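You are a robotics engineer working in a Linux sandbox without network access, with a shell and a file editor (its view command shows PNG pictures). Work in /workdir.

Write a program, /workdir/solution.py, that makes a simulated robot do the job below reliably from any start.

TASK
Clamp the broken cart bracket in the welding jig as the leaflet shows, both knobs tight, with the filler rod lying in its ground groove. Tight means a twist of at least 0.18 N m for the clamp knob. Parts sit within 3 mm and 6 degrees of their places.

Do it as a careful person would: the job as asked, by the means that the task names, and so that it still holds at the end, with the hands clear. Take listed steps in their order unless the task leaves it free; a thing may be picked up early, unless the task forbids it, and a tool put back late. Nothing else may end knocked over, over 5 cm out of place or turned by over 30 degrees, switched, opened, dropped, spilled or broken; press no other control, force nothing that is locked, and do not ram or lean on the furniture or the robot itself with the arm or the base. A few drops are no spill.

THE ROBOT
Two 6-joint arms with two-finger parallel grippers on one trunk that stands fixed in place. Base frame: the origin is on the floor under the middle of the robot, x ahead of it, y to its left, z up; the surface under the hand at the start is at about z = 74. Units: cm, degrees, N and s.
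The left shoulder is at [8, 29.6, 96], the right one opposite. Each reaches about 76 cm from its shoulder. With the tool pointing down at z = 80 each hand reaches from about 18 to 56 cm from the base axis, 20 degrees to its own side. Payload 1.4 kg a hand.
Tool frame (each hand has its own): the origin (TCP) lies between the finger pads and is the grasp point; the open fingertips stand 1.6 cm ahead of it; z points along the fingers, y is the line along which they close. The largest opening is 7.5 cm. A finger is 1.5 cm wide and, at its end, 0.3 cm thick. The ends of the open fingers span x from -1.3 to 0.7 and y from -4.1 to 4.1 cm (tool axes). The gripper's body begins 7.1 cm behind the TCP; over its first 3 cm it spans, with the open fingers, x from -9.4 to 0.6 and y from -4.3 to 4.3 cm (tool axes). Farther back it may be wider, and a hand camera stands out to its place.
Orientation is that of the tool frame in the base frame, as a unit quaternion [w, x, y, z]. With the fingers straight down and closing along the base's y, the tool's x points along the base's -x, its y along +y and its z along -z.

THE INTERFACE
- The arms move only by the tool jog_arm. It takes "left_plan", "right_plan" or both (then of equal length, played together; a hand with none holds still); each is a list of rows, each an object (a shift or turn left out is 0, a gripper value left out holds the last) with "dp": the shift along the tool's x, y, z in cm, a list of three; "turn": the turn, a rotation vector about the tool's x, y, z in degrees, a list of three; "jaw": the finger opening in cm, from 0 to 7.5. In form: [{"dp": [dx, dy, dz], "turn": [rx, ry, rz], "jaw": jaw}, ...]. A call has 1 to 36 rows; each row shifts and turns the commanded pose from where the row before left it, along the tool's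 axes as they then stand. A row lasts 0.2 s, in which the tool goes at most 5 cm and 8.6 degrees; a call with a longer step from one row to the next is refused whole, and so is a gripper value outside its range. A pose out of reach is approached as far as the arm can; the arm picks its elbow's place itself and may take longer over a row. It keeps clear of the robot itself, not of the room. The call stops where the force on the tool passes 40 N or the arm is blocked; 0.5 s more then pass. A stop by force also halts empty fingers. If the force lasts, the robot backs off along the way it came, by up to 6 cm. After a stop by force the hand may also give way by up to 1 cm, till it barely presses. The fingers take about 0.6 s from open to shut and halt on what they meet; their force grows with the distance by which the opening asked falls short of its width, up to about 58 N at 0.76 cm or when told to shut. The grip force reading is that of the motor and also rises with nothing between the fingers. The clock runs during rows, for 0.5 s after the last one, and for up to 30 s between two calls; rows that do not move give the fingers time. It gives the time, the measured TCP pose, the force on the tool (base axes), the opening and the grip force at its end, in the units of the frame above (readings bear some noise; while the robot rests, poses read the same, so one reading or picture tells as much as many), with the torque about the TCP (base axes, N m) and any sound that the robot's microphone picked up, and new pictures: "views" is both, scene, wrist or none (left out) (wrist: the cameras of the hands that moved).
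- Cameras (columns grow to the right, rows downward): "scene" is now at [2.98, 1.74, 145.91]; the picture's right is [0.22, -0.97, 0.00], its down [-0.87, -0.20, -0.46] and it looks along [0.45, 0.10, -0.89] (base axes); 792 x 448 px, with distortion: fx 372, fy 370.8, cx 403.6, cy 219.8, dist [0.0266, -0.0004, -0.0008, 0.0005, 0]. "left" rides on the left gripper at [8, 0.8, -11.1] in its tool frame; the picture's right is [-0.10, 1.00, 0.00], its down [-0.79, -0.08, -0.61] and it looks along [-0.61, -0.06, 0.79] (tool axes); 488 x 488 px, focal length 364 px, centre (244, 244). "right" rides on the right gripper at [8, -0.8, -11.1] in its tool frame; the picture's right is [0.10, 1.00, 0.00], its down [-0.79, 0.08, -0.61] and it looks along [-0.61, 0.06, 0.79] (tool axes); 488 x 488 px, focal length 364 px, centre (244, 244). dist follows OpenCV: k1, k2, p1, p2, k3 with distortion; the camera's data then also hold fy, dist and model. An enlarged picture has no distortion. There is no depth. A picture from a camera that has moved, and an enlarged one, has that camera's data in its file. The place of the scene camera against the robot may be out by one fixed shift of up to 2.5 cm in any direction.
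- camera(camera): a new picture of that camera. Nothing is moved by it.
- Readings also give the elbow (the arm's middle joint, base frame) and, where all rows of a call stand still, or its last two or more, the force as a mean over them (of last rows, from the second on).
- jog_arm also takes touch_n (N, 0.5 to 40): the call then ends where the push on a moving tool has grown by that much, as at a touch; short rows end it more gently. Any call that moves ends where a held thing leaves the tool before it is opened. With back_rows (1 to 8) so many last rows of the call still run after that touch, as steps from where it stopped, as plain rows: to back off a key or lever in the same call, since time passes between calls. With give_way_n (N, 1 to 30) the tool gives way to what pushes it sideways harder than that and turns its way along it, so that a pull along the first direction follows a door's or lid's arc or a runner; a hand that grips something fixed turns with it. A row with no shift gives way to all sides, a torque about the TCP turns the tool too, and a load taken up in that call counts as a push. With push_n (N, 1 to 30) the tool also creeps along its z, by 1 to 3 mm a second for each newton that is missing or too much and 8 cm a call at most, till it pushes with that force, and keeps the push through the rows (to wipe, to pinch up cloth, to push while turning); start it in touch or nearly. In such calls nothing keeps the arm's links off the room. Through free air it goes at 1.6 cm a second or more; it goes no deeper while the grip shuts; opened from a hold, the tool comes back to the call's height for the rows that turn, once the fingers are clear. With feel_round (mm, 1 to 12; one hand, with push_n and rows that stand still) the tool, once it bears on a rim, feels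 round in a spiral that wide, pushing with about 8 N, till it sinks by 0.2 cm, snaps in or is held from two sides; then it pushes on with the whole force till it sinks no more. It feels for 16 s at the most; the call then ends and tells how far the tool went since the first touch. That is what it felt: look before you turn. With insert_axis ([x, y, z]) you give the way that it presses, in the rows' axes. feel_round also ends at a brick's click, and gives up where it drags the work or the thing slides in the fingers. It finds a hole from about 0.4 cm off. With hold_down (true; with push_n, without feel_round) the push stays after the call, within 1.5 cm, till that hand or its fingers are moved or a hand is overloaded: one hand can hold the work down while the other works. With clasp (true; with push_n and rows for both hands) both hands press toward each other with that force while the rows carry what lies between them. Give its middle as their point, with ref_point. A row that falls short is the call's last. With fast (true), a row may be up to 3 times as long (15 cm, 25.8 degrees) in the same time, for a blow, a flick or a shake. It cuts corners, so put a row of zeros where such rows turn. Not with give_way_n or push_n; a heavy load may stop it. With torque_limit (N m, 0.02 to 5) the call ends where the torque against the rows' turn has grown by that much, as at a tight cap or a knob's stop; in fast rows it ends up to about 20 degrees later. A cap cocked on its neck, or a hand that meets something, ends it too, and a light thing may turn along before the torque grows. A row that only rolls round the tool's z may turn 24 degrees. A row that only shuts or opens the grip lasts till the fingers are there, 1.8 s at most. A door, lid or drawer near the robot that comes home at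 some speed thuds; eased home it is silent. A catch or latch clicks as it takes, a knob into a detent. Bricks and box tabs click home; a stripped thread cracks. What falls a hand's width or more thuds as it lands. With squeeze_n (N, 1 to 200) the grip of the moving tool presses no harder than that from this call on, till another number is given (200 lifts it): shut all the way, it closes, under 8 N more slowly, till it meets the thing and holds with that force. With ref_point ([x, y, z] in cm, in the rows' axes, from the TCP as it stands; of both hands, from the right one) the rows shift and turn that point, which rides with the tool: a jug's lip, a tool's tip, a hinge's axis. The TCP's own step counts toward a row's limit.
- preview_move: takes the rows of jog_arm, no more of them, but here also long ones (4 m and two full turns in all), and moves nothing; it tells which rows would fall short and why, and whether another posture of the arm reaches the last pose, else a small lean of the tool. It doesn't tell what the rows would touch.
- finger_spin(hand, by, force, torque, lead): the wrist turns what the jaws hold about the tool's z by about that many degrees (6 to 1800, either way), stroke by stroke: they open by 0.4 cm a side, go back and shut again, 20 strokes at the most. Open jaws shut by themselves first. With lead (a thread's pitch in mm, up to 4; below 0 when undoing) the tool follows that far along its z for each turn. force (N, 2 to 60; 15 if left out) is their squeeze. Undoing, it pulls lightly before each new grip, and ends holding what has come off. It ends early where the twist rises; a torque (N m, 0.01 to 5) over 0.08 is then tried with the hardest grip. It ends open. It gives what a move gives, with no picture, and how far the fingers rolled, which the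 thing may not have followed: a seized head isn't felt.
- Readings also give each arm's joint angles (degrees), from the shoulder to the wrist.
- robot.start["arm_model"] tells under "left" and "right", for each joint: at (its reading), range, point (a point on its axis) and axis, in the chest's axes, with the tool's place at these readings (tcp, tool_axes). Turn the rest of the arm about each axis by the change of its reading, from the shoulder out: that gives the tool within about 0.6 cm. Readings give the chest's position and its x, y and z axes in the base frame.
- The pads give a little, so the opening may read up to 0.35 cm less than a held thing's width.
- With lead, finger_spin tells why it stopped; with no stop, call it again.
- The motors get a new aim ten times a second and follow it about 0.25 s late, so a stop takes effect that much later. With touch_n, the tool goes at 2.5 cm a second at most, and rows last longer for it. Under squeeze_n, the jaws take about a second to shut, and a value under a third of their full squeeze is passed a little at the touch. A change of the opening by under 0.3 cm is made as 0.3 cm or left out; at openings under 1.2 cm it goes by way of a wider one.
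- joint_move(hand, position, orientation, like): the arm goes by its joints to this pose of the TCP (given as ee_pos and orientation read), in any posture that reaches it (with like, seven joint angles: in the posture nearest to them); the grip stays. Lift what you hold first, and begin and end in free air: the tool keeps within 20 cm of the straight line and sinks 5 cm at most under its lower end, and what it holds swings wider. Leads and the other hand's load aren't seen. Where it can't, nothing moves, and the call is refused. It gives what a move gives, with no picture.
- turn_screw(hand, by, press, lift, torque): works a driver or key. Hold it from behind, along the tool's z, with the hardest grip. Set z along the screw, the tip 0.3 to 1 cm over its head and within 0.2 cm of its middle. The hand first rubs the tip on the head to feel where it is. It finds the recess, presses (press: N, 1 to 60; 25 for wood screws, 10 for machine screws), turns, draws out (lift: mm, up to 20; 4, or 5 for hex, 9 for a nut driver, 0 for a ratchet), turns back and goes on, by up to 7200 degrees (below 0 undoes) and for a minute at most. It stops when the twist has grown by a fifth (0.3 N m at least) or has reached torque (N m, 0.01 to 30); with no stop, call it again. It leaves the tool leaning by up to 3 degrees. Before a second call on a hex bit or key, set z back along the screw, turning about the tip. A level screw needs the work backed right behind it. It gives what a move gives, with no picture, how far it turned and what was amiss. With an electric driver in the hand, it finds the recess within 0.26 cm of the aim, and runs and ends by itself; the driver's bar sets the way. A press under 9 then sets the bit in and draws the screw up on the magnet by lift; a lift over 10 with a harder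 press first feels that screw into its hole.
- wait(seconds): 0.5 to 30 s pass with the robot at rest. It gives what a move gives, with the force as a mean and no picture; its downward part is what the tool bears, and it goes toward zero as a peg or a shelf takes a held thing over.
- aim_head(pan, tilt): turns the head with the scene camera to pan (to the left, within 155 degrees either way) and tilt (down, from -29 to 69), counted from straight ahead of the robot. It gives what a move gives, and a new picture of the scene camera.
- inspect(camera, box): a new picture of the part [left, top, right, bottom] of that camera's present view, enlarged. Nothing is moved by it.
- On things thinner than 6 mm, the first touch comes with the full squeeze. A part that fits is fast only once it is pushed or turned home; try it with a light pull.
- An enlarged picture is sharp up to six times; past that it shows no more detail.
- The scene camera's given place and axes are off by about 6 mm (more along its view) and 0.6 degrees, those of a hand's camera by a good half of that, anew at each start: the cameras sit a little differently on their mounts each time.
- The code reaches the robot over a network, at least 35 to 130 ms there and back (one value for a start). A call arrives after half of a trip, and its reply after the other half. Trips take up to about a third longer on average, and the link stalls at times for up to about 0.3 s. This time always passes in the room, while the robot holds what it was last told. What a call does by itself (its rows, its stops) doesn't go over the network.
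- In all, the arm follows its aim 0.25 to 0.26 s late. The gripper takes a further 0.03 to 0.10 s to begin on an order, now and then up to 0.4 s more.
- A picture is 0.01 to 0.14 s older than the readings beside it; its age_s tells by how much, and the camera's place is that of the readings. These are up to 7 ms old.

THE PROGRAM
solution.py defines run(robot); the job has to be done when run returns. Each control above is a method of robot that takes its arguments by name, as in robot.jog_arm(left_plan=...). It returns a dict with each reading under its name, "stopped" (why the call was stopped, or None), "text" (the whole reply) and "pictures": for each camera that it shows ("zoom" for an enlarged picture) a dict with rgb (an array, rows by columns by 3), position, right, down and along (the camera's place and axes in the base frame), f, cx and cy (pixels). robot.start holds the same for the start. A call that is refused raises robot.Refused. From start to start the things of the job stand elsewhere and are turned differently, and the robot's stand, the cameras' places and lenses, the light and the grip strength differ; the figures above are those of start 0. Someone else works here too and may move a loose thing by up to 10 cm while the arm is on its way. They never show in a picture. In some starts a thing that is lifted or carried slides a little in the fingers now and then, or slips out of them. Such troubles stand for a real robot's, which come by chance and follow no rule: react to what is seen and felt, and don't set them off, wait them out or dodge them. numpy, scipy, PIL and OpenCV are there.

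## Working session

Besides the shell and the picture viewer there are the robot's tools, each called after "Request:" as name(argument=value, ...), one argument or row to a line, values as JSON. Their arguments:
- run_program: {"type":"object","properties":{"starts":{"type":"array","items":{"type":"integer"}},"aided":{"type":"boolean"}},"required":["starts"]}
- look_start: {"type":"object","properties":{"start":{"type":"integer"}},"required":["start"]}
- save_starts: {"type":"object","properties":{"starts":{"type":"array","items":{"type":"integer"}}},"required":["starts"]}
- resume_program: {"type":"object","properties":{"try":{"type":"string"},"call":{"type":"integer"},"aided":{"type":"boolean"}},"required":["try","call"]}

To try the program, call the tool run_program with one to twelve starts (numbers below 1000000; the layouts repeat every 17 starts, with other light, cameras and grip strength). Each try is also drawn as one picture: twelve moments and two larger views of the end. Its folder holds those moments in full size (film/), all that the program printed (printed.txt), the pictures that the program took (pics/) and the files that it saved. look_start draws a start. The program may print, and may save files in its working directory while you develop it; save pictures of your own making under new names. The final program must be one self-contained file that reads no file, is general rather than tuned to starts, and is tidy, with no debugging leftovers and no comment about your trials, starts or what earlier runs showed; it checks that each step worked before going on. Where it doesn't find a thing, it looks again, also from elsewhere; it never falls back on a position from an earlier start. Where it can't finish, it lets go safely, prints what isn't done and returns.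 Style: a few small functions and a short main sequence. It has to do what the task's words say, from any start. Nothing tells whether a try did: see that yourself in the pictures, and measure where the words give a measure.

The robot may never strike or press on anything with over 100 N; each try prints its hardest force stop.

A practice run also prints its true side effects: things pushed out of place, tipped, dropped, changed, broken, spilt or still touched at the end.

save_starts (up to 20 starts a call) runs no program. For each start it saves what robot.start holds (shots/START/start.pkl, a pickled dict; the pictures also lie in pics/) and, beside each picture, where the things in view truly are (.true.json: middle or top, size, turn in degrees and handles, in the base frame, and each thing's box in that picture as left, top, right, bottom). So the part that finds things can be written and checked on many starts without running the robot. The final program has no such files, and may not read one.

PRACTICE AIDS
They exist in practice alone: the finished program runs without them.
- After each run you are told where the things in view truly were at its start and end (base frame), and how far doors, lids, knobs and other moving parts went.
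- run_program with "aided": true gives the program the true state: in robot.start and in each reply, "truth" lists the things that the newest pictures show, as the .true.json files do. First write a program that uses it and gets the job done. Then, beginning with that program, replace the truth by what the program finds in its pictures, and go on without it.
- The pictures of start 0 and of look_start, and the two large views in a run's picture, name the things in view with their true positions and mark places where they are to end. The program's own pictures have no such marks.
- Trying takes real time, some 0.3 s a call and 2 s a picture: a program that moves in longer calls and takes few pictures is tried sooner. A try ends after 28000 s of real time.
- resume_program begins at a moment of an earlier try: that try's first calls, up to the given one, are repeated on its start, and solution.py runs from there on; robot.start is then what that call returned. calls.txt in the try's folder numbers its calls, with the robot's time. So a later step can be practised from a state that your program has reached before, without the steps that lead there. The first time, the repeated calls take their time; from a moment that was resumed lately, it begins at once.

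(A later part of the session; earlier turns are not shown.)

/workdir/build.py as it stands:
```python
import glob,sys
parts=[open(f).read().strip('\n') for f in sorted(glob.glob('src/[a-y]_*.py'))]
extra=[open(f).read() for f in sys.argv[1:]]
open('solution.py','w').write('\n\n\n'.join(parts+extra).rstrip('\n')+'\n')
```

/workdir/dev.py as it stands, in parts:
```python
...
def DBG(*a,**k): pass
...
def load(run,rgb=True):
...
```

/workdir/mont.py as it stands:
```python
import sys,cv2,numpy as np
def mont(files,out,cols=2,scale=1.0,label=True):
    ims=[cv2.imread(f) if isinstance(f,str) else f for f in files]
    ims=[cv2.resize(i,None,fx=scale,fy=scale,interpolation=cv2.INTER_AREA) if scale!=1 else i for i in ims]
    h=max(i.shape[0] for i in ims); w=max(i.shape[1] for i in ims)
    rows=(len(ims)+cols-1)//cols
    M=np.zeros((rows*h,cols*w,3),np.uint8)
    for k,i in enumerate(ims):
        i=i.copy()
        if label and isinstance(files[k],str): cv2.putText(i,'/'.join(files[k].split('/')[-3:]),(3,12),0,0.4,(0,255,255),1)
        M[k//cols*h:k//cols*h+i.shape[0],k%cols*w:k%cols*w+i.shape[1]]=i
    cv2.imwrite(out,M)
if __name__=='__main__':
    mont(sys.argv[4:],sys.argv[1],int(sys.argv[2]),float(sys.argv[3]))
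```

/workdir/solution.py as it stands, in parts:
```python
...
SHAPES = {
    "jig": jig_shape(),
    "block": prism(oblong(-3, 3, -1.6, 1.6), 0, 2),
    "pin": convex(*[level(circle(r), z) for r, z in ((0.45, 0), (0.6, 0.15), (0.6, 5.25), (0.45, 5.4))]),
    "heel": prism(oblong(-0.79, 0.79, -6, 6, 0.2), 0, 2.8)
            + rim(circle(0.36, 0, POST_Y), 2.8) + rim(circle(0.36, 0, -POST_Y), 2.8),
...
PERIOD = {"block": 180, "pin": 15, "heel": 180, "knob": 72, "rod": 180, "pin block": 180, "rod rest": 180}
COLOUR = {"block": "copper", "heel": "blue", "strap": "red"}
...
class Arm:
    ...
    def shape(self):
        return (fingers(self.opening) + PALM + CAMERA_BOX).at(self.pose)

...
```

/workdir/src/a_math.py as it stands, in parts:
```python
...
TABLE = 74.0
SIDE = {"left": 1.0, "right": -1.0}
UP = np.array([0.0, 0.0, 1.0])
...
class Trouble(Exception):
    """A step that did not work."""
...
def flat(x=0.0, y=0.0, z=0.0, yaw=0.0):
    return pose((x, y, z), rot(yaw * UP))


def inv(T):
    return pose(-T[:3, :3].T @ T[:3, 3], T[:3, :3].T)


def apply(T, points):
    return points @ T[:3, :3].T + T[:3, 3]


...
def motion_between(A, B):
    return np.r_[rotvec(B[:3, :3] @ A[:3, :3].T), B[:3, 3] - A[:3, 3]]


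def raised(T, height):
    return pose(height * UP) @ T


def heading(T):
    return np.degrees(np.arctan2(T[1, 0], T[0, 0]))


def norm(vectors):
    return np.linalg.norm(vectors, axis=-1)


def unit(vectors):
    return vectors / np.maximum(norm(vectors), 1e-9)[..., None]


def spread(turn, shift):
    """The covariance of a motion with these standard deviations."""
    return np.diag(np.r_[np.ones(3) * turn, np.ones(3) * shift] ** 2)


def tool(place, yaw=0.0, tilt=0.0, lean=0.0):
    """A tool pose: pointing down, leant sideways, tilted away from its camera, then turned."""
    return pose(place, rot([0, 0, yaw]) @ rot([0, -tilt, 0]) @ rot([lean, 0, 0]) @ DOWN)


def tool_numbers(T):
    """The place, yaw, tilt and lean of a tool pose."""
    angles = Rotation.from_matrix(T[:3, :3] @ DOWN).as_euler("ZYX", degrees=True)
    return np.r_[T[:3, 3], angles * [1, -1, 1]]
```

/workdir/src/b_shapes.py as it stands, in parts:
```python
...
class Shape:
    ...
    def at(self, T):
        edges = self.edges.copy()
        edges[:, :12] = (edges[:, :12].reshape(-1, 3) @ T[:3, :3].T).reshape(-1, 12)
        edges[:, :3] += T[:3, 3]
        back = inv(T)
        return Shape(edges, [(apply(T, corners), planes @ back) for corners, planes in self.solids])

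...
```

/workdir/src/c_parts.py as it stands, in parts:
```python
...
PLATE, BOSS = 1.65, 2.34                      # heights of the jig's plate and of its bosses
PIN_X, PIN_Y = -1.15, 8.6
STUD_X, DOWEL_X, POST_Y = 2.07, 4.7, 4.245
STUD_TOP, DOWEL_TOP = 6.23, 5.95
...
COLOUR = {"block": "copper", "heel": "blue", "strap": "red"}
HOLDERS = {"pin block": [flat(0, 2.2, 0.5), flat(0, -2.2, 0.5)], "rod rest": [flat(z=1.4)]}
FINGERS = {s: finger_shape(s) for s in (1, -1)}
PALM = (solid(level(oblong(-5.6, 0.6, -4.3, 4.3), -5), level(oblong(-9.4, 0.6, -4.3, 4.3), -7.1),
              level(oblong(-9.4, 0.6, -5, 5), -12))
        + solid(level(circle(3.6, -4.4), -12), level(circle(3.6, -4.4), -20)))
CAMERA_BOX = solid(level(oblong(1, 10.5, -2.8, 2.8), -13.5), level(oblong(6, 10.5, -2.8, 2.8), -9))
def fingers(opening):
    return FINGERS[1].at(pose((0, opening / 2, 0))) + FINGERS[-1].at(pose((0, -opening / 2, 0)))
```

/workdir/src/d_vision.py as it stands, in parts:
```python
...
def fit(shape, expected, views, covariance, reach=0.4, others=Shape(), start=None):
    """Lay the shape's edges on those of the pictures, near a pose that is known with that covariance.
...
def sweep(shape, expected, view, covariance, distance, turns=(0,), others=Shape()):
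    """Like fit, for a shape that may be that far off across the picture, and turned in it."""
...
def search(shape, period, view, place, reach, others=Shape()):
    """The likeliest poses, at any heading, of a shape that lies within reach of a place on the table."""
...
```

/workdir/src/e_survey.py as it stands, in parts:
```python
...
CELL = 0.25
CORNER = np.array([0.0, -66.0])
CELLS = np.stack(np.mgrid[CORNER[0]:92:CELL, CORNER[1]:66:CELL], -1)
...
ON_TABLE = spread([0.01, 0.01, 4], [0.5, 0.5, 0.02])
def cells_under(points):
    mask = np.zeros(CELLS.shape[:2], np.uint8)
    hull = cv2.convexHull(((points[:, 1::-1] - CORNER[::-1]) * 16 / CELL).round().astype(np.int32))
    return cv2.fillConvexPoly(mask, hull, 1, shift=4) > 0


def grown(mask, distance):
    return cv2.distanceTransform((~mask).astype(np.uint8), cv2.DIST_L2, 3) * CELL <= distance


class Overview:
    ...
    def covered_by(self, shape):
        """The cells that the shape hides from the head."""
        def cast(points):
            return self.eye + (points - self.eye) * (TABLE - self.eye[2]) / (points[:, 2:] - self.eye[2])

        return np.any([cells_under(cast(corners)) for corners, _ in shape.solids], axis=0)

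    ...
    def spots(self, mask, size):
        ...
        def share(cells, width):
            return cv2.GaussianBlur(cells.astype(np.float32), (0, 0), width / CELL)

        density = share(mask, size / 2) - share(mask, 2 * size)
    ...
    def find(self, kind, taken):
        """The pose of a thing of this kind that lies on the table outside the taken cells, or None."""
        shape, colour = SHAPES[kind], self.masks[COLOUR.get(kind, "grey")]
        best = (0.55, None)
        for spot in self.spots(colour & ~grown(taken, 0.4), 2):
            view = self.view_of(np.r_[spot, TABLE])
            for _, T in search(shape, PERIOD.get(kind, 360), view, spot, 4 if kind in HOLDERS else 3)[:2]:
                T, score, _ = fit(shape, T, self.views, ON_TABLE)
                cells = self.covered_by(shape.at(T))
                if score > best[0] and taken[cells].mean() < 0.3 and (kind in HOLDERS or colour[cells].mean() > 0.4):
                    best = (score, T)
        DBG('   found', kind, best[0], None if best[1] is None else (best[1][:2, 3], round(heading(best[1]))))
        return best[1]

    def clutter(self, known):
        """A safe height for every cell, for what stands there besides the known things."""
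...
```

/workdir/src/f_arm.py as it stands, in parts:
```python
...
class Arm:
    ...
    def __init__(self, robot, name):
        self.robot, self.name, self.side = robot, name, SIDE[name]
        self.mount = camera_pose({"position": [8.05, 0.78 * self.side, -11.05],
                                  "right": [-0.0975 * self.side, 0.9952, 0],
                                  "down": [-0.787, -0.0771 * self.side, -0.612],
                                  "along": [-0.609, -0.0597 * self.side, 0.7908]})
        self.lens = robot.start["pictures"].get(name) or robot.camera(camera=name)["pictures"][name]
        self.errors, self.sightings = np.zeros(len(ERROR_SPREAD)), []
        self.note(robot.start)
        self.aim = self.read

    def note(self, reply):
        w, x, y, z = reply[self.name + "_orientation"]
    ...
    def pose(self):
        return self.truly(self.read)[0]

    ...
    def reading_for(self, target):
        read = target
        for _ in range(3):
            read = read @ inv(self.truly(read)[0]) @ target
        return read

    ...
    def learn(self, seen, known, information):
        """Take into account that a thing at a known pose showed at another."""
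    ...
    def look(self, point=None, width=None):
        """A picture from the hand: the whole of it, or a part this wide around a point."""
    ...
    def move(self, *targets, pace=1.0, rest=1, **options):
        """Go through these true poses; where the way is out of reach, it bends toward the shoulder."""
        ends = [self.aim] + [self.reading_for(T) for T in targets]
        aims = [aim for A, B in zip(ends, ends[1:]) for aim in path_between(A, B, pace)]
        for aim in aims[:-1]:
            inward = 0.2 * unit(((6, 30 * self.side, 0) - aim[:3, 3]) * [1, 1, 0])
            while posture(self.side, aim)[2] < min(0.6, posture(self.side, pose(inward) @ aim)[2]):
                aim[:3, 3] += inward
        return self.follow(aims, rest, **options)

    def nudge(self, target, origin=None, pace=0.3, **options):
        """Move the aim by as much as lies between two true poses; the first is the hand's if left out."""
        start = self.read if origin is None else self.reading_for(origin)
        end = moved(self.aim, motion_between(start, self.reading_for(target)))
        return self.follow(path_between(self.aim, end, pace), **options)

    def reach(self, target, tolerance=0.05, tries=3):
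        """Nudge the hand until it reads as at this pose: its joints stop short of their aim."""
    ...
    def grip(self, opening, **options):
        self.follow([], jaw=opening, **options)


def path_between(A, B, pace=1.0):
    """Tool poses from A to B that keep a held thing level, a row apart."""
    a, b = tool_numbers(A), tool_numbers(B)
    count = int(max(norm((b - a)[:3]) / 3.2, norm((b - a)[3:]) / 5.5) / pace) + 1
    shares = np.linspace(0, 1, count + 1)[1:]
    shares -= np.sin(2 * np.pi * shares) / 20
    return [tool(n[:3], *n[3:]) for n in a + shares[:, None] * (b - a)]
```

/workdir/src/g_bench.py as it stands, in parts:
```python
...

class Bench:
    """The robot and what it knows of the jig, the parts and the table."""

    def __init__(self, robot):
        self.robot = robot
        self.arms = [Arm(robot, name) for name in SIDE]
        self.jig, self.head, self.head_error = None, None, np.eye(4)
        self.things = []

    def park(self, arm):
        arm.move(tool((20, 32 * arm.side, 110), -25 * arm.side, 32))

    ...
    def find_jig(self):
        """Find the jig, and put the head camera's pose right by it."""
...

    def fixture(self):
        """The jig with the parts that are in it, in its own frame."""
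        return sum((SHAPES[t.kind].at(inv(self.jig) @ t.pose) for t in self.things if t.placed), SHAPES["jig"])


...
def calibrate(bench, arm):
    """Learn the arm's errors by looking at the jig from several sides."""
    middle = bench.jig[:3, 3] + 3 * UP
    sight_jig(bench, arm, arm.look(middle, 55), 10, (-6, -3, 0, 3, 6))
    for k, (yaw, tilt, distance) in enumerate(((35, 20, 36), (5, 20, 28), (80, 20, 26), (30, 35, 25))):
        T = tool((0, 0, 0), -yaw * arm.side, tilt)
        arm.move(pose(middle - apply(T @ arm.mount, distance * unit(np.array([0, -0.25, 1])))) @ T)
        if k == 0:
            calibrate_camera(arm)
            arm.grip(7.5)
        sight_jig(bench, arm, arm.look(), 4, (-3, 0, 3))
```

View /workdir/v/a.png

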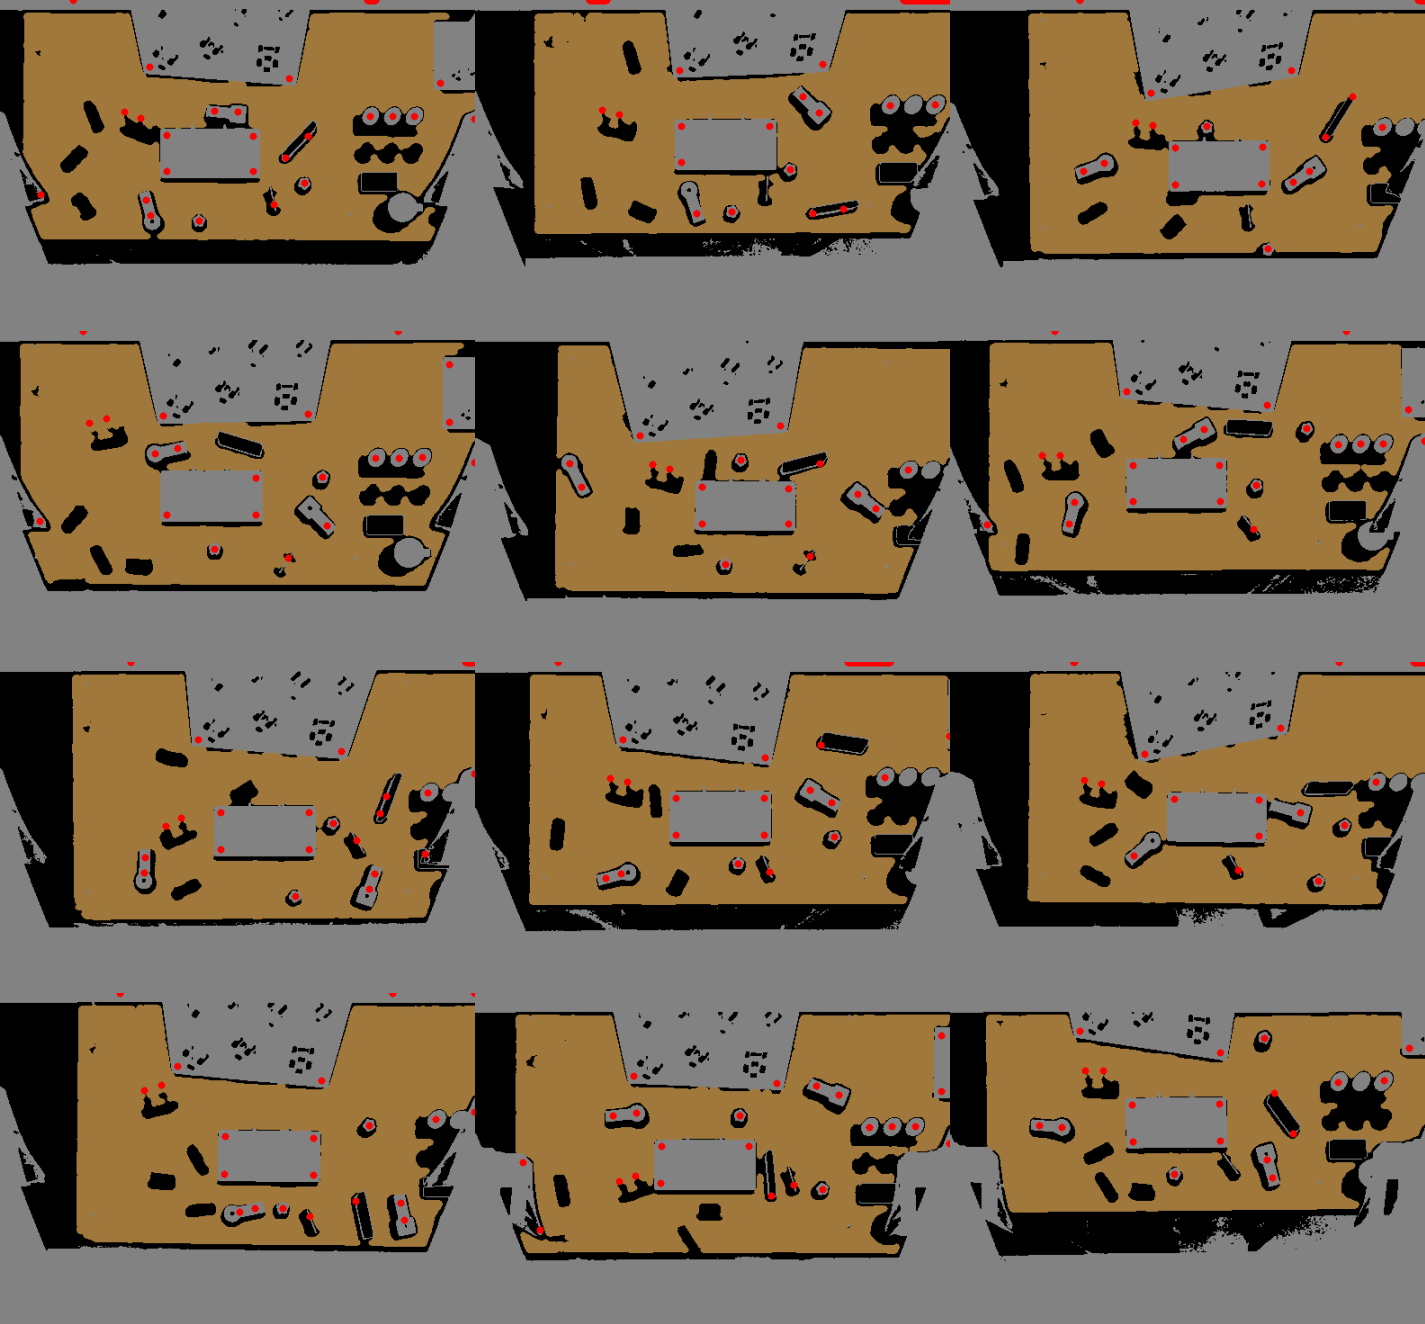

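```bash
cd /workdir && python3 - <<'E'
s=open('src/e_survey.py').read()
s=s.replace('''(0, 0), width / CELL)
''','''(0, 0), width / CELL, borderType=cv2.BORDER_REPLICATE)
''')
s=s.replace('''        shape, colour = SHAPES[kind], self.masks[COLOUR.get(kind, "grey")]
''','''        shape, colour = SHAPES[kind], ~self.bare if kind in HOLDERS else self.masks[COLOUR.get(kind, "grey")]
''')
s=s.replace("search(shape, PERIOD.get(kind, 360), view, spot, 4 if kind in HOLDERS else 3)","search(shape, PERIOD.get(kind, 360), view, spot, 3.2)")
s=s.replace("(kind in HOLDERS or colour[cells].mean() > 0.4)","colour[cells].mean() > 0.4")
open('src/e_survey.py','w').write(s)
E
export OMP_NUM_THREADS=1 OPENBLAS_NUM_THREADS=1; (timeout 500 python3 t2.py 0 6 > /tmp/o1 2>&1 &) ; timeout 500 python3 t2.py 6 12; sleep 5; cat /tmp/o1
```

```text
007_start9 [43.6  -8.04] 0.77 0.89 0.92 0.87 0.78 0.84 0.74 0.68 0.76/0.67/0.66 0.66/0.67 off [0.13 0.52 0.6 ] maxdev [0.35 0.51 2.81] 13
007_start10 [48.66 -3.14] 0.87 0.71 0.89 0.87 0.86 0.89 0.79 0.79 0.75/0.62/0.59 0.76/0.84 off [-1.03  0.93  0.32] maxdev [0.41 0.47 0.81] 10
007_start14 [48.7  -8.19] 0.79 0.70 0.92 0.74 0.87 0.88 0.76 0.71 0.75/0.58/0.58 0.74/0.59 off [-0.22 -0.02 -0.28] maxdev [0.31 0.69 0.57] 11
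007_start15 [43.87 -8.16] 0.85 0.92 0.94 0.89 0.88 0.84 0.76 0.70 0.66/0.61/0.60 0.76/0.85 off [ 1.21 -0.44 -1.08] maxdev [0.52 0.74 0.39] 14
004_start0 [43.67  1.99] 0.84 0.93 0.93 0.86 0.83 0.87 0.77 0.67 0.67/0.74/0.75 0.73/0.84 off [-0.74 -0.1  -0.11] maxdev [0.24 0.49 0.64] 21
004_start13 [53.75  2.03] 0.82 0.92 0.92 0.91 0.85 0.90 0.81 0.66 0.71/0.59/0.61 0.78/0.81 off [0.96 0.91 0.46] maxdev [0.74 0.47 1.37] 18
007_start1 [48.7  7. ] 0.78 0.91 0.87 0.85 0.76 0.87 0.81 0.78 0.72/0.57/0.55 0.75/0.83 off [0.09 0.47 0.05] maxdev [0.3  0.49 0.77] 14
007_start2 [48.7  -2.95] 0.80 0.92 0.90 0.85 0.86 0.81 0.80 0.74 0.72/0.61/0.58 0.72/0.83 off [ 1.58 -0.74  0.26] maxdev [0.29 0.45 0.6 ] 10
007_start3 [43.72 -8.01] 0.89 0.74 0.95 0.91 0.84 0.82 0.71 0.65 0.73/0.58/0.56 0.72/0.79 off [ 1.28 -0.7   0.2 ] maxdev [0.41 0.47 0.6 ] 12
007_start5 [43.68  6.94] 0.74 0.91 0.87 0.86 0.87 0.89 0.77 0.69 0.64/0.54/0.53 0.71/0.74 off [ 0.88 -0.08 -0.08] maxdev [0.2  0.54 0.67] 14
007_start6 [43.66 -8.04] 0.81 0.91 0.92 0.90 0.74 0.88 0.78 0.65 0.76/0.61/0.60 0.71/0.65 off [-1.09 -1.07 -0.41] maxdev [0.45 0.46 0.53] 12
007_start8 [48.63  1.96] 0.68 0.67 0.85 0.83 0.84 0.86 0.64 0.62 0.73/0.55/0.57 0.76/0.86 off [0.15 0.95 0.06] maxdev [0.33 1.73 1.13] 13
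```

View /workdir/v/a.png

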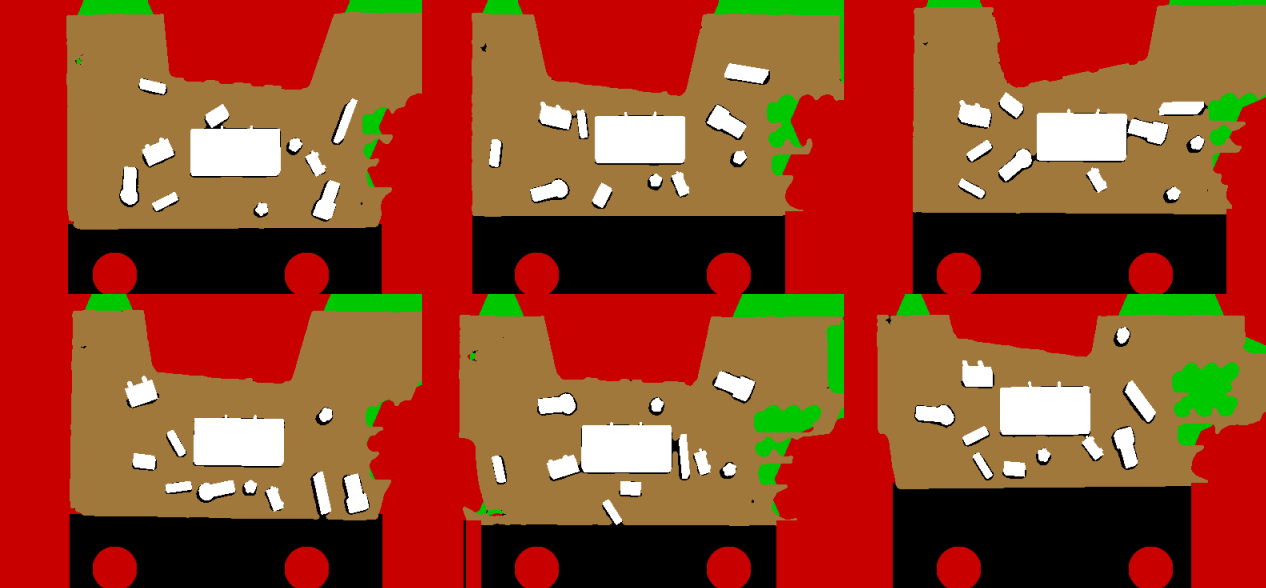

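```bash
cd /workdir
python3 - <<'E'
s=open('src/c_parts.py').read()
s=s.replace('''FINGERS = {''','''# Where the fingertips take a part, the headings of the tool there, the width between them, and a cost.
GRIPS = {
    "block": [((0, 0, 1.1), (0, 180), 3.2, 0), ((0, 0, 1.1), (90, 270), 6, 1.5)],
    "pin": [((0, 0, 3.2), range(0, 360, 15), 1.2, 0)],
    "heel": [((0, y, 1.2), (90, 270), 1.58, abs(y) / 3) for y in (0, -2, 2)],
    "round": [((0, 0, 0.4), (90, 270), 4.5, 0), ((0, 0, 0.4), (72, 108, 252, 288), 4.5, 0.5)],
    "square": [((0, -0.8, 0.4), (90, 270), 4.82, 0)],
    "strap": [((0, 0, 0.2), (0, 180), 2.16, 0)],
    "knob": [((0, 0, 0.9), range(-90, 270, 36), 3.3, 0)],
    "rod": [((0, 0, 0.05), (0, 180), 0.5, 0)],
}
# The leaflet's steps: a part, its pose in the jig, and the height at which it first meets the jig.
STEPS = [
    ("block", flat(-1.17, 0, 0.34), PLATE),
    ("pin", flat(PIN_X, -PIN_Y, 0.4), BOSS),
    ("pin", flat(PIN_X, PIN_Y, 0.4), BOSS),
    ("heel", flat(DOWEL_X, 0, PLATE), DOWEL_TOP),
    ("round", flat(PIN_X, PIN_Y, BOSS), 5.8),
    ("square", flat(PIN_X, -PIN_Y, BOSS, 180), 5.8),
    ("strap", flat(STUD_X, POST_Y, 4.42), STUD_TOP),
    ("strap", flat(STUD_X, -POST_Y, 4.42), STUD_TOP),
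    ("knob", flat(STUD_X, POST_Y, 5.42), STUD_TOP),
    ("knob", flat(STUD_X, -POST_Y, 5.42), STUD_TOP),
    ("rod", flat(PIN_X, 0, 3.97), 4.34),
]
FINGERS = {''')
s=s.replace('''HOLDERS = {"pin block": [flat(0, 2.2, 0.5), flat(0, -2.2, 0.5)], "rod rest": [flat(z=1.4)]}''',
'''HOLDERS = {"pin block": ("pin", [flat(0, 2.2, 0.5), flat(0, -2.2, 0.5)]), "rod rest": ("rod", [flat(z=1.4)])}''')
open('src/c_parts.py','w').write(s)

s=open('src/g_bench.py').read()
s=s.replace('''class Bench:
''','''class Thing:
    """A part or a holder. Its pose is None while it is lost; `seat` is the holder and the slot that it is in."""

    def __init__(self, kind, seat=None):
        self.kind, self.shape, self.seat = kind, SHAPES[kind], seat
        self.pose, self.placed = None, False


class Bench:
''')
s=s.replace('''        self.things = []
''','''        self.bare, self.clutter = None, None
        self.things = [Thing(kind) for kind in ("block", "heel", "strap", "strap", "round", "square", "knob", "knob")]
        for kind, (content, slots) in HOLDERS.items():
            holder = Thing(kind)
            self.things += [holder] + [Thing(content, (holder, slot)) for slot in slots]

    def other(self, arm):
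        return self.arms[arm is self.arms[0]]
''')
s=s.replace('''    def fixture(self):''','''    def survey(self):
        """Find the loose things, where they were or else anywhere on the table, and what else stands there."""
        overview = self.overview()
        taken = overview.covered_by(self.fixture().at(self.jig))
        loose = [thing for thing in self.things if not thing.placed and not thing.seat]
        for thing in loose:
            if thing.pose is not None:
                T, score, _ = fit(thing.shape, thing.pose, overview.views, ON_TABLE)
                thing.pose = T if score > 0.55 else None
        for thing in sorted(loose, key=lambda thing: thing.pose is None):
            if thing.pose is None:
                thing.pose = overview.find(thing.kind, taken)
            for content in self.contents(thing):
                content.pose = None if thing.pose is None else thing.pose @ content.seat[1]
            if thing.pose is not None:
                taken |= overview.covered_by(self.filled(thing).at(thing.pose))
        self.bare, self.clutter = overview.bare, overview.clutter(taken)

    def contents(self, holder):
        return [thing for thing in self.things if thing.seat and thing.seat[0] is holder]

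    def filled(self, holder):
        return sum((thing.shape.at(thing.seat[1]) for thing in self.contents(holder)), holder.shape)

    def heights(self, without=None):
        """How high everything but this thing stands in each cell."""
        heights = self.clutter.copy()
        shapes = [t.shape.at(t.pose) for t in self.things if t is not without and t.pose is not None]
        for corners, _ in sum(shapes, SHAPES["jig"].at(self.jig)).solids:
            cells = cells_under(corners)
            heights[cells] = np.maximum(heights[cells], corners[:, 2].max())
        return heights

    def fixture(self):''')
s=s.replace("sum((SHAPES[t.kind].at(inv(self.jig)","sum((t.shape.at(inv(self.jig)")
s=s.replace('''        arm.move(pose(middle - apply(T @ arm.mount, distance * unit(np.array([0, -0.25, 1])))) @ T)
''','''        arm.move(pose(middle - apply(T @ arm.mount, distance * unit(np.array([0, -0.25, 1])))) @ T, rest=8)
''')
open('src/g_bench.py','w').write(s)

s=open('src/f_arm.py').read()
s=s.replace('''        ends = [self.aim] + [self.reading_for(T) for T in targets]
''','''        self.aim = self.read
        ends = [self.aim] + [self.reading_for(T) for T in targets]
''')
open('src/f_arm.py','w').write(s)
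E
cat > src/h_plan.py <<'E'
# ---------------------------------------------------------------- planning

TALL = TABLE + 20
TILTS = np.arange(-30, 56, 5)


def surface(shape, spacing):
    """Points all over the solids of a shape."""
    points = np.vstack([a + share * (corners - a) for corners, _ in shape.solids
                        for a in corners for share in np.linspace(0, 0.5, 7)])
    points = np.vstack([shape.corners(), points])
    return points[np.unique((points / spacing).round(), axis=0, return_index=True)[1]]


def widened(heights, distance):
    size = 2 * round(distance / CELL) + 1
    return cv2.dilate(heights, cv2.getStructuringElement(cv2.MORPH_ELLIPSE, (size, size)))


def sample(heights, poses, points):
    """For each pose and each of its points: the point's height, and the height of what stands there."""
    places = np.einsum("nij,kj->nki", poses[:, :3, :3], points) + poses[:, None, :3, 3]
    cells = np.clip(((places[..., :2] - CORNER) / CELL).round().astype(int), 0, np.array(heights.shape) - 1)
    return places[..., 2], heights[cells[..., 0], cells[..., 1]]


def room(heights, poses, points):
    return np.subtract(*sample(heights, poses, points)).min(1)


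BODY = surface(PALM + CAMERA_BOX, 3)
TIPS = {s: surface(finger, 0.7) for s, finger in FINGERS.items()}


def finger_points(opening):
    return np.vstack([points + (0, s * opening / 2, 0) for s, points in TIPS.items()])


def grasp_at(point, yaw, tilt):
    """The tool pose that pinches over a point, with the fingertips down to its height."""
    T = tool((0, 0, 0), yaw, tilt)
    pinch, lowest = apply(T, np.array([-0.15, 0, 1.1])), apply(T, FINGERS[1].corners())[:, 2].min()
    return pose(np.subtract(point, (*pinch[:2], lowest))) @ T


class Planner:
    """Chooses the hand and the grasp for a thing, from what the arms reach and what stands in the way."""

    def __init__(self, bench, thing):
        self.bench, self.thing = bench, thing
        rows = [(grasp_at(point, yaw, tilt), width, cost + ((tilt - 18) / 30) ** 2)
                for point, yaws, width, cost in GRIPS[thing.kind] for yaw in yaws for tilt in TILTS]
        self.grasps, self.widths, self.base_costs = (np.array(column) for column in zip(*rows))
        self.heights = {distance: widened(bench.heights(thing), distance) for distance in (0.25, 0.75, 1.5)}

    def costs(self, T, rise):
        """What each arm and grasp costs with the thing at T, and up to this much higher."""
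        tools = T @ self.grasps
        spare = np.array([np.minimum(arm.spare(tools), arm.spare(raised(tools, rise))) for arm in self.bench.arms])
        costs = np.where(spare > 0.3, 4 * np.exp(-np.abs(spare) / 1.5), np.inf)
        for width in set(self.widths):
            rows = np.flatnonzero((self.widths == width) & np.isfinite(costs).any(0))
            tips = finger_points(width + 0.5)
            for points, distance, need, cost in ((tips, 0.25, -0.05, np.inf), (tips, 0.75, -0.05, 0.7),
                                                 (BODY, 0.75, 0.4, np.inf), (BODY, 1.5, 1.5, 1)):
                costs[:, rows] += np.where(room(self.heights[distance], tools[rows], points) < need, cost, 0)
        return costs

    def move(self, starts, ends):
        """The cheapest way between two tables of costs: its cost, arm, grasp and width."""
        costs = starts + ends + self.base_costs
        side, k = np.unravel_index(costs.argmin(), costs.shape)
        return costs[side, k], self.bench.arms[side], self.grasps[k], self.widths[k]

    def spots(self):
        """Poses on free parts of the table where the thing could be put down."""
        middle = self.thing.shape.middle() * (1, 1, 0)
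        radius = norm(self.thing.shape.corners()[:, :2] - middle[:2]).max()
        own = cells_under(apply(self.thing.pose, self.thing.shape.corners()))
        free = (self.heights[0.25] < TABLE + 0.1) & (self.bench.bare | grown(own, 2.5))
        distance = cv2.distanceTransform(free.astype(np.uint8), cv2.DIST_L2, 3) * CELL
        good = (distance > radius + 1) & (abs(CELLS - (42, 0)) < (20, 36)).all(-1)
        places = CELLS[good][np.argsort(-distance[good])]
        places = places[np.unique(places // 8, axis=0, return_index=True)[1]]
        return [flat(*place, TABLE, yaw) @ pose(-middle) for place in places
                for yaw in range(0, PERIOD.get(self.thing.kind, 360), 30)]

    def plan(self, goals, rise):
        """The next move toward one of the goals: its cost with what follows, arm, grasp, width and end."""
        here = self.costs(self.thing.pose, 3)
        there = [self.costs(goal, rise) for goal in goals]
        plans = [(*self.move(here, costs), goal) for goal, costs in zip(goals, there)]
        if min(plan[0] for plan in plans) > 4 and not self.thing.seat:
            for spot in self.spots():
                between = self.costs(spot, 3)
                cost, *how = self.move(here, between)
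                plans.append((cost + 2 + self.move(between, np.min(there, axis=0))[0], *how, spot))
        return min(plans, key=lambda plan: plan[0])


def goal_poses(bench, kind, goal):
    """The poses of a part that fill its place, from where the fingers let go of it."""
    T = bench.jig @ raised(goal, {"block": 0.35, "rod": 0.45}.get(kind, 0))
    return [T @ flat(yaw=yaw) for yaw in range(0, 360, 15 if kind in ("pin", "knob") else PERIOD.get(kind, 360))]


def travel(bench, arm, target, load=None, **options):
    """Go up, across and down to a tool pose, around what is too tall to pass over."""
    points = np.vstack([BODY, finger_points(7.5), *([apply(load[1], surface(load[0].shape, 1))] if load else [])])
    heights = widened(bench.heights(load[0] if load else None), 2.5)
    routes = []
    for back in (0, 5, 10, 15, 20):
        inward = [pose(back * unit(((6, 30 * arm.side, 0) - T[:3, 3]) * (1, 1, 0))) @ T for T in (arm.pose, target)]
        ends = [arm.pose] + [T for T in inward if back and T[0, 3] + back > 45] + [target]
        path = np.array([T for A, B in zip(ends, ends[1:]) for T in [A, *path_between(A, B, 0.5)]])
        own, under = sample(heights, path, points)
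        cruise = (path[:, 2, 3] + np.where(under < TALL, under + 3 - own, -20).max(1)).max()
        routes.append((((under >= TALL) & (under > own)).sum(), back, [raised(T, max(0, cruise - T[2, 3])) for T in ends]))
    hits, back, ends = min(routes, key=lambda route: route[:2])
    DBG('   travel', arm.name, tool_numbers(target), 'hits', hits, 'back', back, 'cruise', ends[-1][2, 3])
    return arm.move(*ends, target, **options)
E
cat > t8.py <<'E'
from dev import *
import sys,dev
class FakeRobot:
    start={'pictures':{'left':1,'right':1},**{f'{n}_{k}':v for n in SIDE for k,v in dict(orientation=[0,0,1,0],ee_pos=[30,30*SIDE[n],100],width=7.5,wrist_force=[0,0,0],moment=[0,0,0]).items()}}
def world(run,pitch=0):
    J,found,H,bare,m=pickle.load(open(f'v/{run}.pkl','rb'))
    b=Bench(FakeRobot); b.jig=J; b.bare=bare; b.clutter=H
    for k,T in found:
        t=[t for t in b.things if t.kind==k and t.pose is None][0]; t.pose=T
    for a in b.arms: a.errors[3]=pitch; a.errors[13:15]=m[:2]
    return b
if __name__=='__main__':
  for run in ([f'007_start{k}' for k in (1,2,3,5,6,8,9,10,14,15)]+['004_start0','004_start13'])[int(sys.argv[1]):int(sys.argv[2])]:
    for pitch in (-4,4):
        b=world(run,pitch); out=[]; t0=time.time()
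        for kind,goal,entry in STEPS:
            s=''
            for n in range(3):
                goals=goal_poses(b,kind,goal)
                plans=[(Planner(b,t).plan(goals,entry+1.5+TABLE-goals[0][2,3]),t) for t in b.things if t.kind==kind and not t.placed]
                (c,arm,g,w,end),t=min(plans,key=lambda p:p[0][0])
                s+=f'{arm.name[0]}{tool_numbers(g)[4]:.0f}:{c:.1f}>'
                t.pose=end; t.seat=None
                if any(end is g for g in goals) or not np.isfinite(c): break
            t.pose=b.jig@goal; t.placed=True; out.append(kind[:3]+' '+s[:-1])
        print(run[9:],pitch,' | '.join(out),round(time.time()-t0))
E
export OMP_NUM_THREADS=1 OPENBLAS_NUM_THREADS=1; (timeout 500 python3 t8.py 0 6 > /tmp/o1 2>&1 &) ; timeout 500 python3 t8.py 6 12; sleep 8; cat /tmp/o1
```

```text
9 -4 blo l35:0.5 | pin r35:0.4 | pin l20:0.0 | hee r20:0.1 | rou l20:0.0 | squ r10:0.1 | str l25:0.9 | str l-30:inf | kno r20:0.0 | kno r20:0.0 | rod r20:0.0 10
9 4 blo l35:0.5 | pin r35:0.4 | pin l20:0.0 | hee r20:0.1 | rou l20:0.0 | squ r10:0.1 | str l25:0.9 | str l-30:inf | kno r20:0.0 | kno r20:0.0 | rod r20:0.0 10
10 -4 blo r20:0.1 | pin l35:0.5 | pin l20:0.1 | hee l-30:inf | rou l5:1.1 | squ r5:2.4 | str l30:0.2 | str l40:0.8 | kno l25:0.2 | kno r20:0.1 | rod r20:0.0 6
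10 4 blo r20:0.1 | pin l35:0.5 | pin l20:0.1 | hee l-30:inf | rou l10:1.0 | squ r5:2.4 | str l30:0.2 | str l40:0.8 | kno l25:0.2 | kno r20:0.1 | rod r20:0.0 8
14 -4 blo l35:2.4 | pin l45:0.9 | pin l25:0.1 | hee r35:1.5 | rou l-0:1.8 | squ r20:0.1 | str l35:0.5 | str r40:0.8 | kno r25:0.1 | kno r20:0.0 | rod r20:0.0 7
14 4 blo l35:2.4 | pin l45:0.9 | pin l25:0.1 | hee r35:1.5 | rou l-0:1.7 | squ r20:0.0 | str l35:0.5 | str r40:0.8 | kno r25:0.1 | kno r20:0.0 | rod r20:0.0 7
15 -4 blo l25:0.3 | pin l35:0.6 | pin l30:0.2 | hee r20:0.1 | rou l20:0.0 | squ r15:0.0 | str l25:0.2 | str r30:0.3 | kno r20:0.0 | kno r20:0.0 | rod r20:0.0 8
15 4 blo l25:0.3 | pin l35:0.6 | pin l30:0.2 | hee r20:0.1 | rou l20:0.0 | squ r15:0.0 | str l25:0.2 | str r30:0.3 | kno r20:0.0 | kno r20:0.0 | rod r20:0.0 6
0 -4 blo l20:0.0 | pin l25:0.1 | pin l20:0.0 | hee r30:0.4 | rou l-0:1.8 | squ l-30:inf | str l15:0.1 | str l5:3.3>r20:0.0 | kno r30:0.2 | kno r30:0.2 | rod r20:0.0 15
0 4 blo l20:0.0 | pin l25:0.1 | pin l20:0.0 | hee r30:0.4 | rou l-0:1.7 | squ l-30:inf | str l15:0.1 | str l5:3.2>r20:0.0 | kno r30:0.2 | kno r30:0.2 | rod r20:0.0 14
13 -4 blo l30:0.2 | pin l40:0.6 | pin l35:0.5 | hee l-30:inf | rou l25:0.4 | squ r-5:2.3 | str l30:0.3 | str l20:2.5>r35:0.5 | kno l30:0.2 | kno l-30:inf | rod r35:0.4 11
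13 4 blo l30:0.2 | pin l40:0.6 | pin l35:0.5 | hee l-30:inf | rou l25:0.3 | squ r-5:2.2 | str l30:0.3 | str l20:2.5>r35:0.5 | kno l30:0.2 | kno l-30:inf | rod r35:0.4 10
```

```bash
cd /workdir && sleep 20; cat /tmp/o1 | grep -v '^[0-9]* 4 '; cat > t9.py <<'E'
from t8 import *
for run,kind in (('007_start9','strap'),('007_start10','heel'),('004_start0','square'),('004_start13','knob'),('007_start2','strap')):
    b=world(run)
    for t in b.things:
        if t.kind!=kind: continue
        P=Planner(b,t); tools=t.pose@P.grasps
        print(run,kind,t.pose[:2,3]-b.arms[0].errors[13:15],round(heading(t.pose)))
        for a in b.arms:
            sp=np.minimum(a.spare(tools),a.spare(raised(tools,3)))
            for k in np.argsort(-sp)[:4]:
                if sp[k]>-5: print('   ',a.name,tool_numbers(tools[k])[3:5],round(sp[k],1),room(P.heights[0.25],tools[k:k+1],finger_points(P.widths[k]+.5)),room(P.heights[0.75],tools[k:k+1],BODY))
E
python3 t9.py
```

```text
007_start9 strap [28.71 13.26] -63
    left [-62.55  20.  ] 15.5 [0.2] [6.43]
    left [-62.55  25.  ] 15.2 [0.2] [5.64]
    left [-62.55  30.  ] 14.6 [0.2] [4.44]
    left [-62.55  15.  ] 14.3 [0.2] [6.6]
    right [117.45  40.  ] 10.6 [0.2] [0.31]
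    right [117.45  35.  ] 10.1 [0.2] [1.56]
    right [117.45  45.  ] 9.6 [0.2] [-0.96]
    right [117.45  30.  ] 9.0 [0.2] [2.79]
007_start9 strap [64.4  17.87] 77
007_start10 heel [ 68.61 -35.66] 171
004_start0 square [ 62.16 -33.88] 158
    right [67.71 55.  ] 0.9 [0.4] [-7.64]
    right [67.71 50.  ] 0.7 [0.4] [-6.38]
    right [67.71 45.  ] 0.4 [0.4] [-5.11]
    right [-112.29  -30.  ] 0.2 [-2.27] [-2.38]
004_start13 knob [39.7   2.47] 60
    left [-29.95  30.  ] 16.2 [0.9] [5.15]
    left [-29.95  35.  ] 16.0 [0.9] [3.92]
    left [-65.95  30.  ] 14.7 [0.9] [5.15]
    left [-29.95  25.  ] 14.5 [0.9] [6.35]
    right [42.05 35.  ] 16.7 [0.9] [3.92]
    right [42.05 30.  ] 15.1 [0.9] [5.15]
    right [42.05 40.  ] 14.8 [0.9] [2.66]
    right [78.05 30.  ] 13.4 [0.9] [3.75]
004_start13 knob [ 76.44 -21.74] 56
    right [ 2.09 55.  ] 0.7 [0.9] [-1.36]
    right [ 2.09 50.  ] -0.9 [0.9] [0.12]
    right [38.09 55.  ] -1.8 [0.9] [-1.14]
    right [ 2.09 45.  ] -2.7 [0.9] [1.39]
007_start2 strap [36.13 34.68] -169
    left [10.66 25.  ] 16.2 [0.2] [5.64]
    left [10.66 20.  ] 15.8 [0.2] [6.43]
    left [10.66 30.  ] 14.4 [0.2] [4.45]
    left [10.66 15.  ] 14.3 [0.2] [6.61]
007_start2 strap [73.82 22.93] 16
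    left [15.65 55.  ] 2.3 [0.2] [-1.84]
    left [15.65 50.  ] 0.8 [0.2] [-0.58]
    left [15.65 45.  ] -0.9 [0.2] [0.69]
    left [15.65 40.  ] -2.8 [0.2] [1.96]
```

```bash
cd /workdir
cat > src/i_handle.py <<'E'
# ---------------------------------------------------------------- picking up and putting in

def locate(bench, arm, thing, expected, distance):
    """Where a thing, or the holder that it is in, shows from the hand; None if it is not there."""
    slot, shape = (thing.seat[1], bench.filled(thing.seat[0])) if thing.seat else (np.eye(4), thing.shape)
    view = arm.look()
    turns = (-8, 0, 8) if distance > 1 else (0,)
    seen, score, _ = sweep(shape, expected @ inv(slot), view, spread([0.7, 0.7, 3], distance / 2), distance, turns)
    DBG('   locate', thing.kind, score, motion_between(expected, seen @ slot), view=view, shapes=[shape.at(seen)])
    if score < 0.4:
        return None
    if thing.seat:
        seen, _, _ = fit(thing.shape, seen @ slot, [view], spread(1, 0.05), 0.2, thing.seat[0].shape.at(seen))
    return seen


def pick(bench, arm, thing, grasp, width):
    """Take a thing up. Gives its pose in the tool's frame."""
    above = thing.shape.corners()[:, 2].max() - apply(grasp, FINGERS[1].corners())[:, 2].min()
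    travel(bench, arm, raised(thing.pose @ grasp, above + 3), jaw=width + 1.8, rest=8)
    seen = thing.pose
    for distance, height in ((2.5, above + 0.7), (0.5, 0)):
        seen = locate(bench, arm, thing, seen, distance)
        if seen is None:
            raise Trouble(f"the {thing.kind} is not where it was")
        arm.nudge(raised(seen @ grasp, height))
        arm.reach(raised(seen @ grasp, height), 0.1, 2)
    hold = inv(arm.pose) @ seen
    arm.grip(0)
    DBG('   gripped', arm.opening, width, motion_between(inv(hold), inv(seen) @ arm.pose), arm.force)
    if abs(arm.opening - width + 0.1) > 0.45:
        arm.grip(width + 1.8)
        arm.nudge(raised(arm.pose, above + 3))
        raise Trouble(f"the fingers missed the {thing.kind}")
    thing.seat = None
    arm.nudge(raised(arm.pose, 3))
    return hold


def on_jig(bench, view, distance):
    """Put a picture's camera pose right by the jig in it. Gives where the jig had seemed to be."""
    seen, score, information = sweep(bench.fixture(), bench.jig, view, spread(1.5, 1), distance)
    DBG('      on jig', score, motion_between(bench.jig, seen))
    if score < 0.35:
        return None
    view.camera = bench.jig @ inv(seen) @ view.camera
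    return seen, information


def measure(bench, arm, thing, hold, distance):
    """Look at a held part over the jig from both hands. Gives the hand's true pose and the part's pose in it."""
    own = arm.look()
    bare_hand = own.screen
    own.screen = bare_hand + thing.shape.at(arm.pose @ hold)
    sighting = on_jig(bench, own, distance)
    hand = own.camera @ inv(arm.mount)
    if sighting:
        arm.learn(sighting[0], bench.jig, sighting[1])
    own.screen = (fingers(arm.opening) + PALM).at(hand)
    far = bench.other(arm).look((hand @ hold)[:3, 3] / 2 + bench.jig[:3, 3] / 2, 20)
    far.screen = own.screen + CAMERA_BOX.at(hand) + thing.shape.at(hand @ hold)
    views = [own, far] if on_jig(bench, far, 2.5) else [own]
    far.screen = own.screen + CAMERA_BOX.at(hand)
    fixture = bench.fixture().at(bench.jig)
    start, _, _ = sweep(thing.shape, hand @ hold, own, spread(3, 0.2), distance / 2, others=fixture)
    seen, score, _ = fit(thing.shape, hand @ hold, views, spread(4, 0.4), 0.4, fixture, start)
    DBG('   measure', score, 'slid', motion_between(hand @ hold, seen), 'hand', motion_between(arm.pose, hand), views=views, shapes=[fixture, thing.shape.at(seen)])
    if score < 0.3:
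        raise Trouble(f"the {thing.kind} is not seen in the hand")
    return hand, inv(hand) @ seen


def place(bench, arm, thing, hold, goal, entry):
    """Bring a held part over its place, line it up and lower it in."""
    def over(height):
        return raised(goal, TABLE + entry + height - goal[2, 3])

    travel(bench, arm, over(2.5) @ inv(hold), (thing, hold), rest=8)
    for k in range(6):
        hand, hold = measure(bench, arm, thing, hold, 1.5 if k == 0 else 0.5)
        miss = motion_between(hand @ hold, over(0.25))
        DBG('  miss', miss)
        if k > 1 and norm(miss[3:5]) < 0.05 and norm(miss[:2]) < 1:
            break
        target = arm.pose @ inv(hand) @ over(0.9 if k == 0 else 0.25) @ inv(hold)
        arm.nudge(target)
        arm.reach(target, 0.03)
    start, depth = arm.pose, (hand @ hold)[2, 3] - goal[2, 3]
    steps = int(depth / 0.8) + 1
    for k in range(steps):
        arm.nudge(raised(start, -(depth + 0.15) / steps), start, pace=0.1)
        lag = arm.pose[2, 3] - start[2, 3] + (k + 1) * (depth + 0.15) / steps
        DBG('   down', k, steps, 'lag', lag, motion_between(start, arm.pose), arm.force, arm.moment)
        if lag > 0.7:
            break
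    measure(bench, arm, thing, hold, 0.5)
    arm.grip(arm.opening + 0.9)
    arm.nudge(raised(arm.pose, 7))
    thing.pose, thing.placed = goal, True
E
cat > x2.py <<'E'

@logged
def run(robot):
    bench=Bench(robot)
    for a in bench.arms: bench.park(a)
    bench.find_jig()
    for a in bench.arms:
        calibrate(bench,a); bench.park(a)
    for kind,goal,entry in STEPS[:8]:
        bench.survey()
        goals=goal_poses(bench,kind,goal)
        plans=[(Planner(bench,t).plan(goals,entry+1.5+TABLE-goals[0][2,3]),t) for t in bench.things if t.kind==kind and not t.placed and t.pose is not None]
        (c,arm,g,w,end),t=min(plans,key=lambda p:p[0][0])
        DBG('STEP',kind,arm.name,c,tool_numbers(t.pose@g),tool_numbers(end@g))
        if not any(end is q for q in goals) or not np.isfinite(c): continue
        hold=pick(bench,arm,t,g,w)
        place(bench,arm,t,hold,end,entry)
        t.pose=bench.jig@goal
        bench.park(arm)
        v=bench.other(arm).look(bench.jig[:3,3]+2*UP,20); on_jig(bench,v,2.5)
        t.placed=False; F=bench.fixture().at(bench.jig); t.placed=True
        T,s,_=fit(t.shape,t.pose,[v,bench.look(bench.jig[:3,3]+2*UP,19)],spread(2,.3),0.5,F)
        DBG('SEATED',kind,s,motion_between(t.pose,T),view=v,shapes=[F,t.shape.at(T)])
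E
python3 build.py dbg.py x2.py; cat /tmp/o1 | grep -v '^[0-9]* 4 '
```

```text
1 -4 blo l20:0.0 | pin l25:0.1 | pin l25:0.1 | hee r20:2.7>l35:0.7 | rou l20:0.1 | squ l-30:inf | str l30:0.2 | str l-5:2.9>l25:0.2 | kno l20:0.0 | kno r30:0.3 | rod l25:0.2 13
2 -4 blo r30:0.2 | pin l35:0.5 | pin l20:0.0 | hee r40:1.1 | rou l5:1.1 | squ r25:0.2 | str l20:2.5>r35:0.5 | str l-30:inf | kno l25:0.1 | kno r20:0.1 | rod r20:0.0 13
3 -4 blo r20:0.0 | pin l35:0.5 | pin l20:0.1 | hee r25:0.1 | rou l10:1.2 | squ r-0:1.1 | str l25:0.2 | str l-30:inf | kno r20:0.0 | kno r25:1.2 | rod r20:0.0 11
5 -4 blo l15:0.1 | pin l30:0.2 | pin l30:0.2 | hee r40:1.3 | rou l25:0.2 | squ r20:2.0>l20:0.0 | str l5:0.3 | str l15:2.1>r25:0.1 | kno l20:0.0 | kno r25:0.1 | rod l20:0.0 12
6 -4 blo l25:0.2 | pin l35:0.5 | pin l20:0.0 | hee r20:0.5 | rou l45:5.4>r20:0.0 | squ r-0:1.2 | str r20:0.0 | str l20:6.2>r20:0.0 | kno r20:0.0 | kno r25:0.3 | rod r20:0.0 13
8 -4 blo l30:0.3 | pin l30:0.2 | pin l20:0.0 | hee l-30:inf | rou l10:0.8 | squ l-30:inf | str l15:2.4>l25:0.2 | str l30:2.3>r25:0.2 | kno r35:0.4 | kno r35:0.6 | rod r25:0.2 18
```

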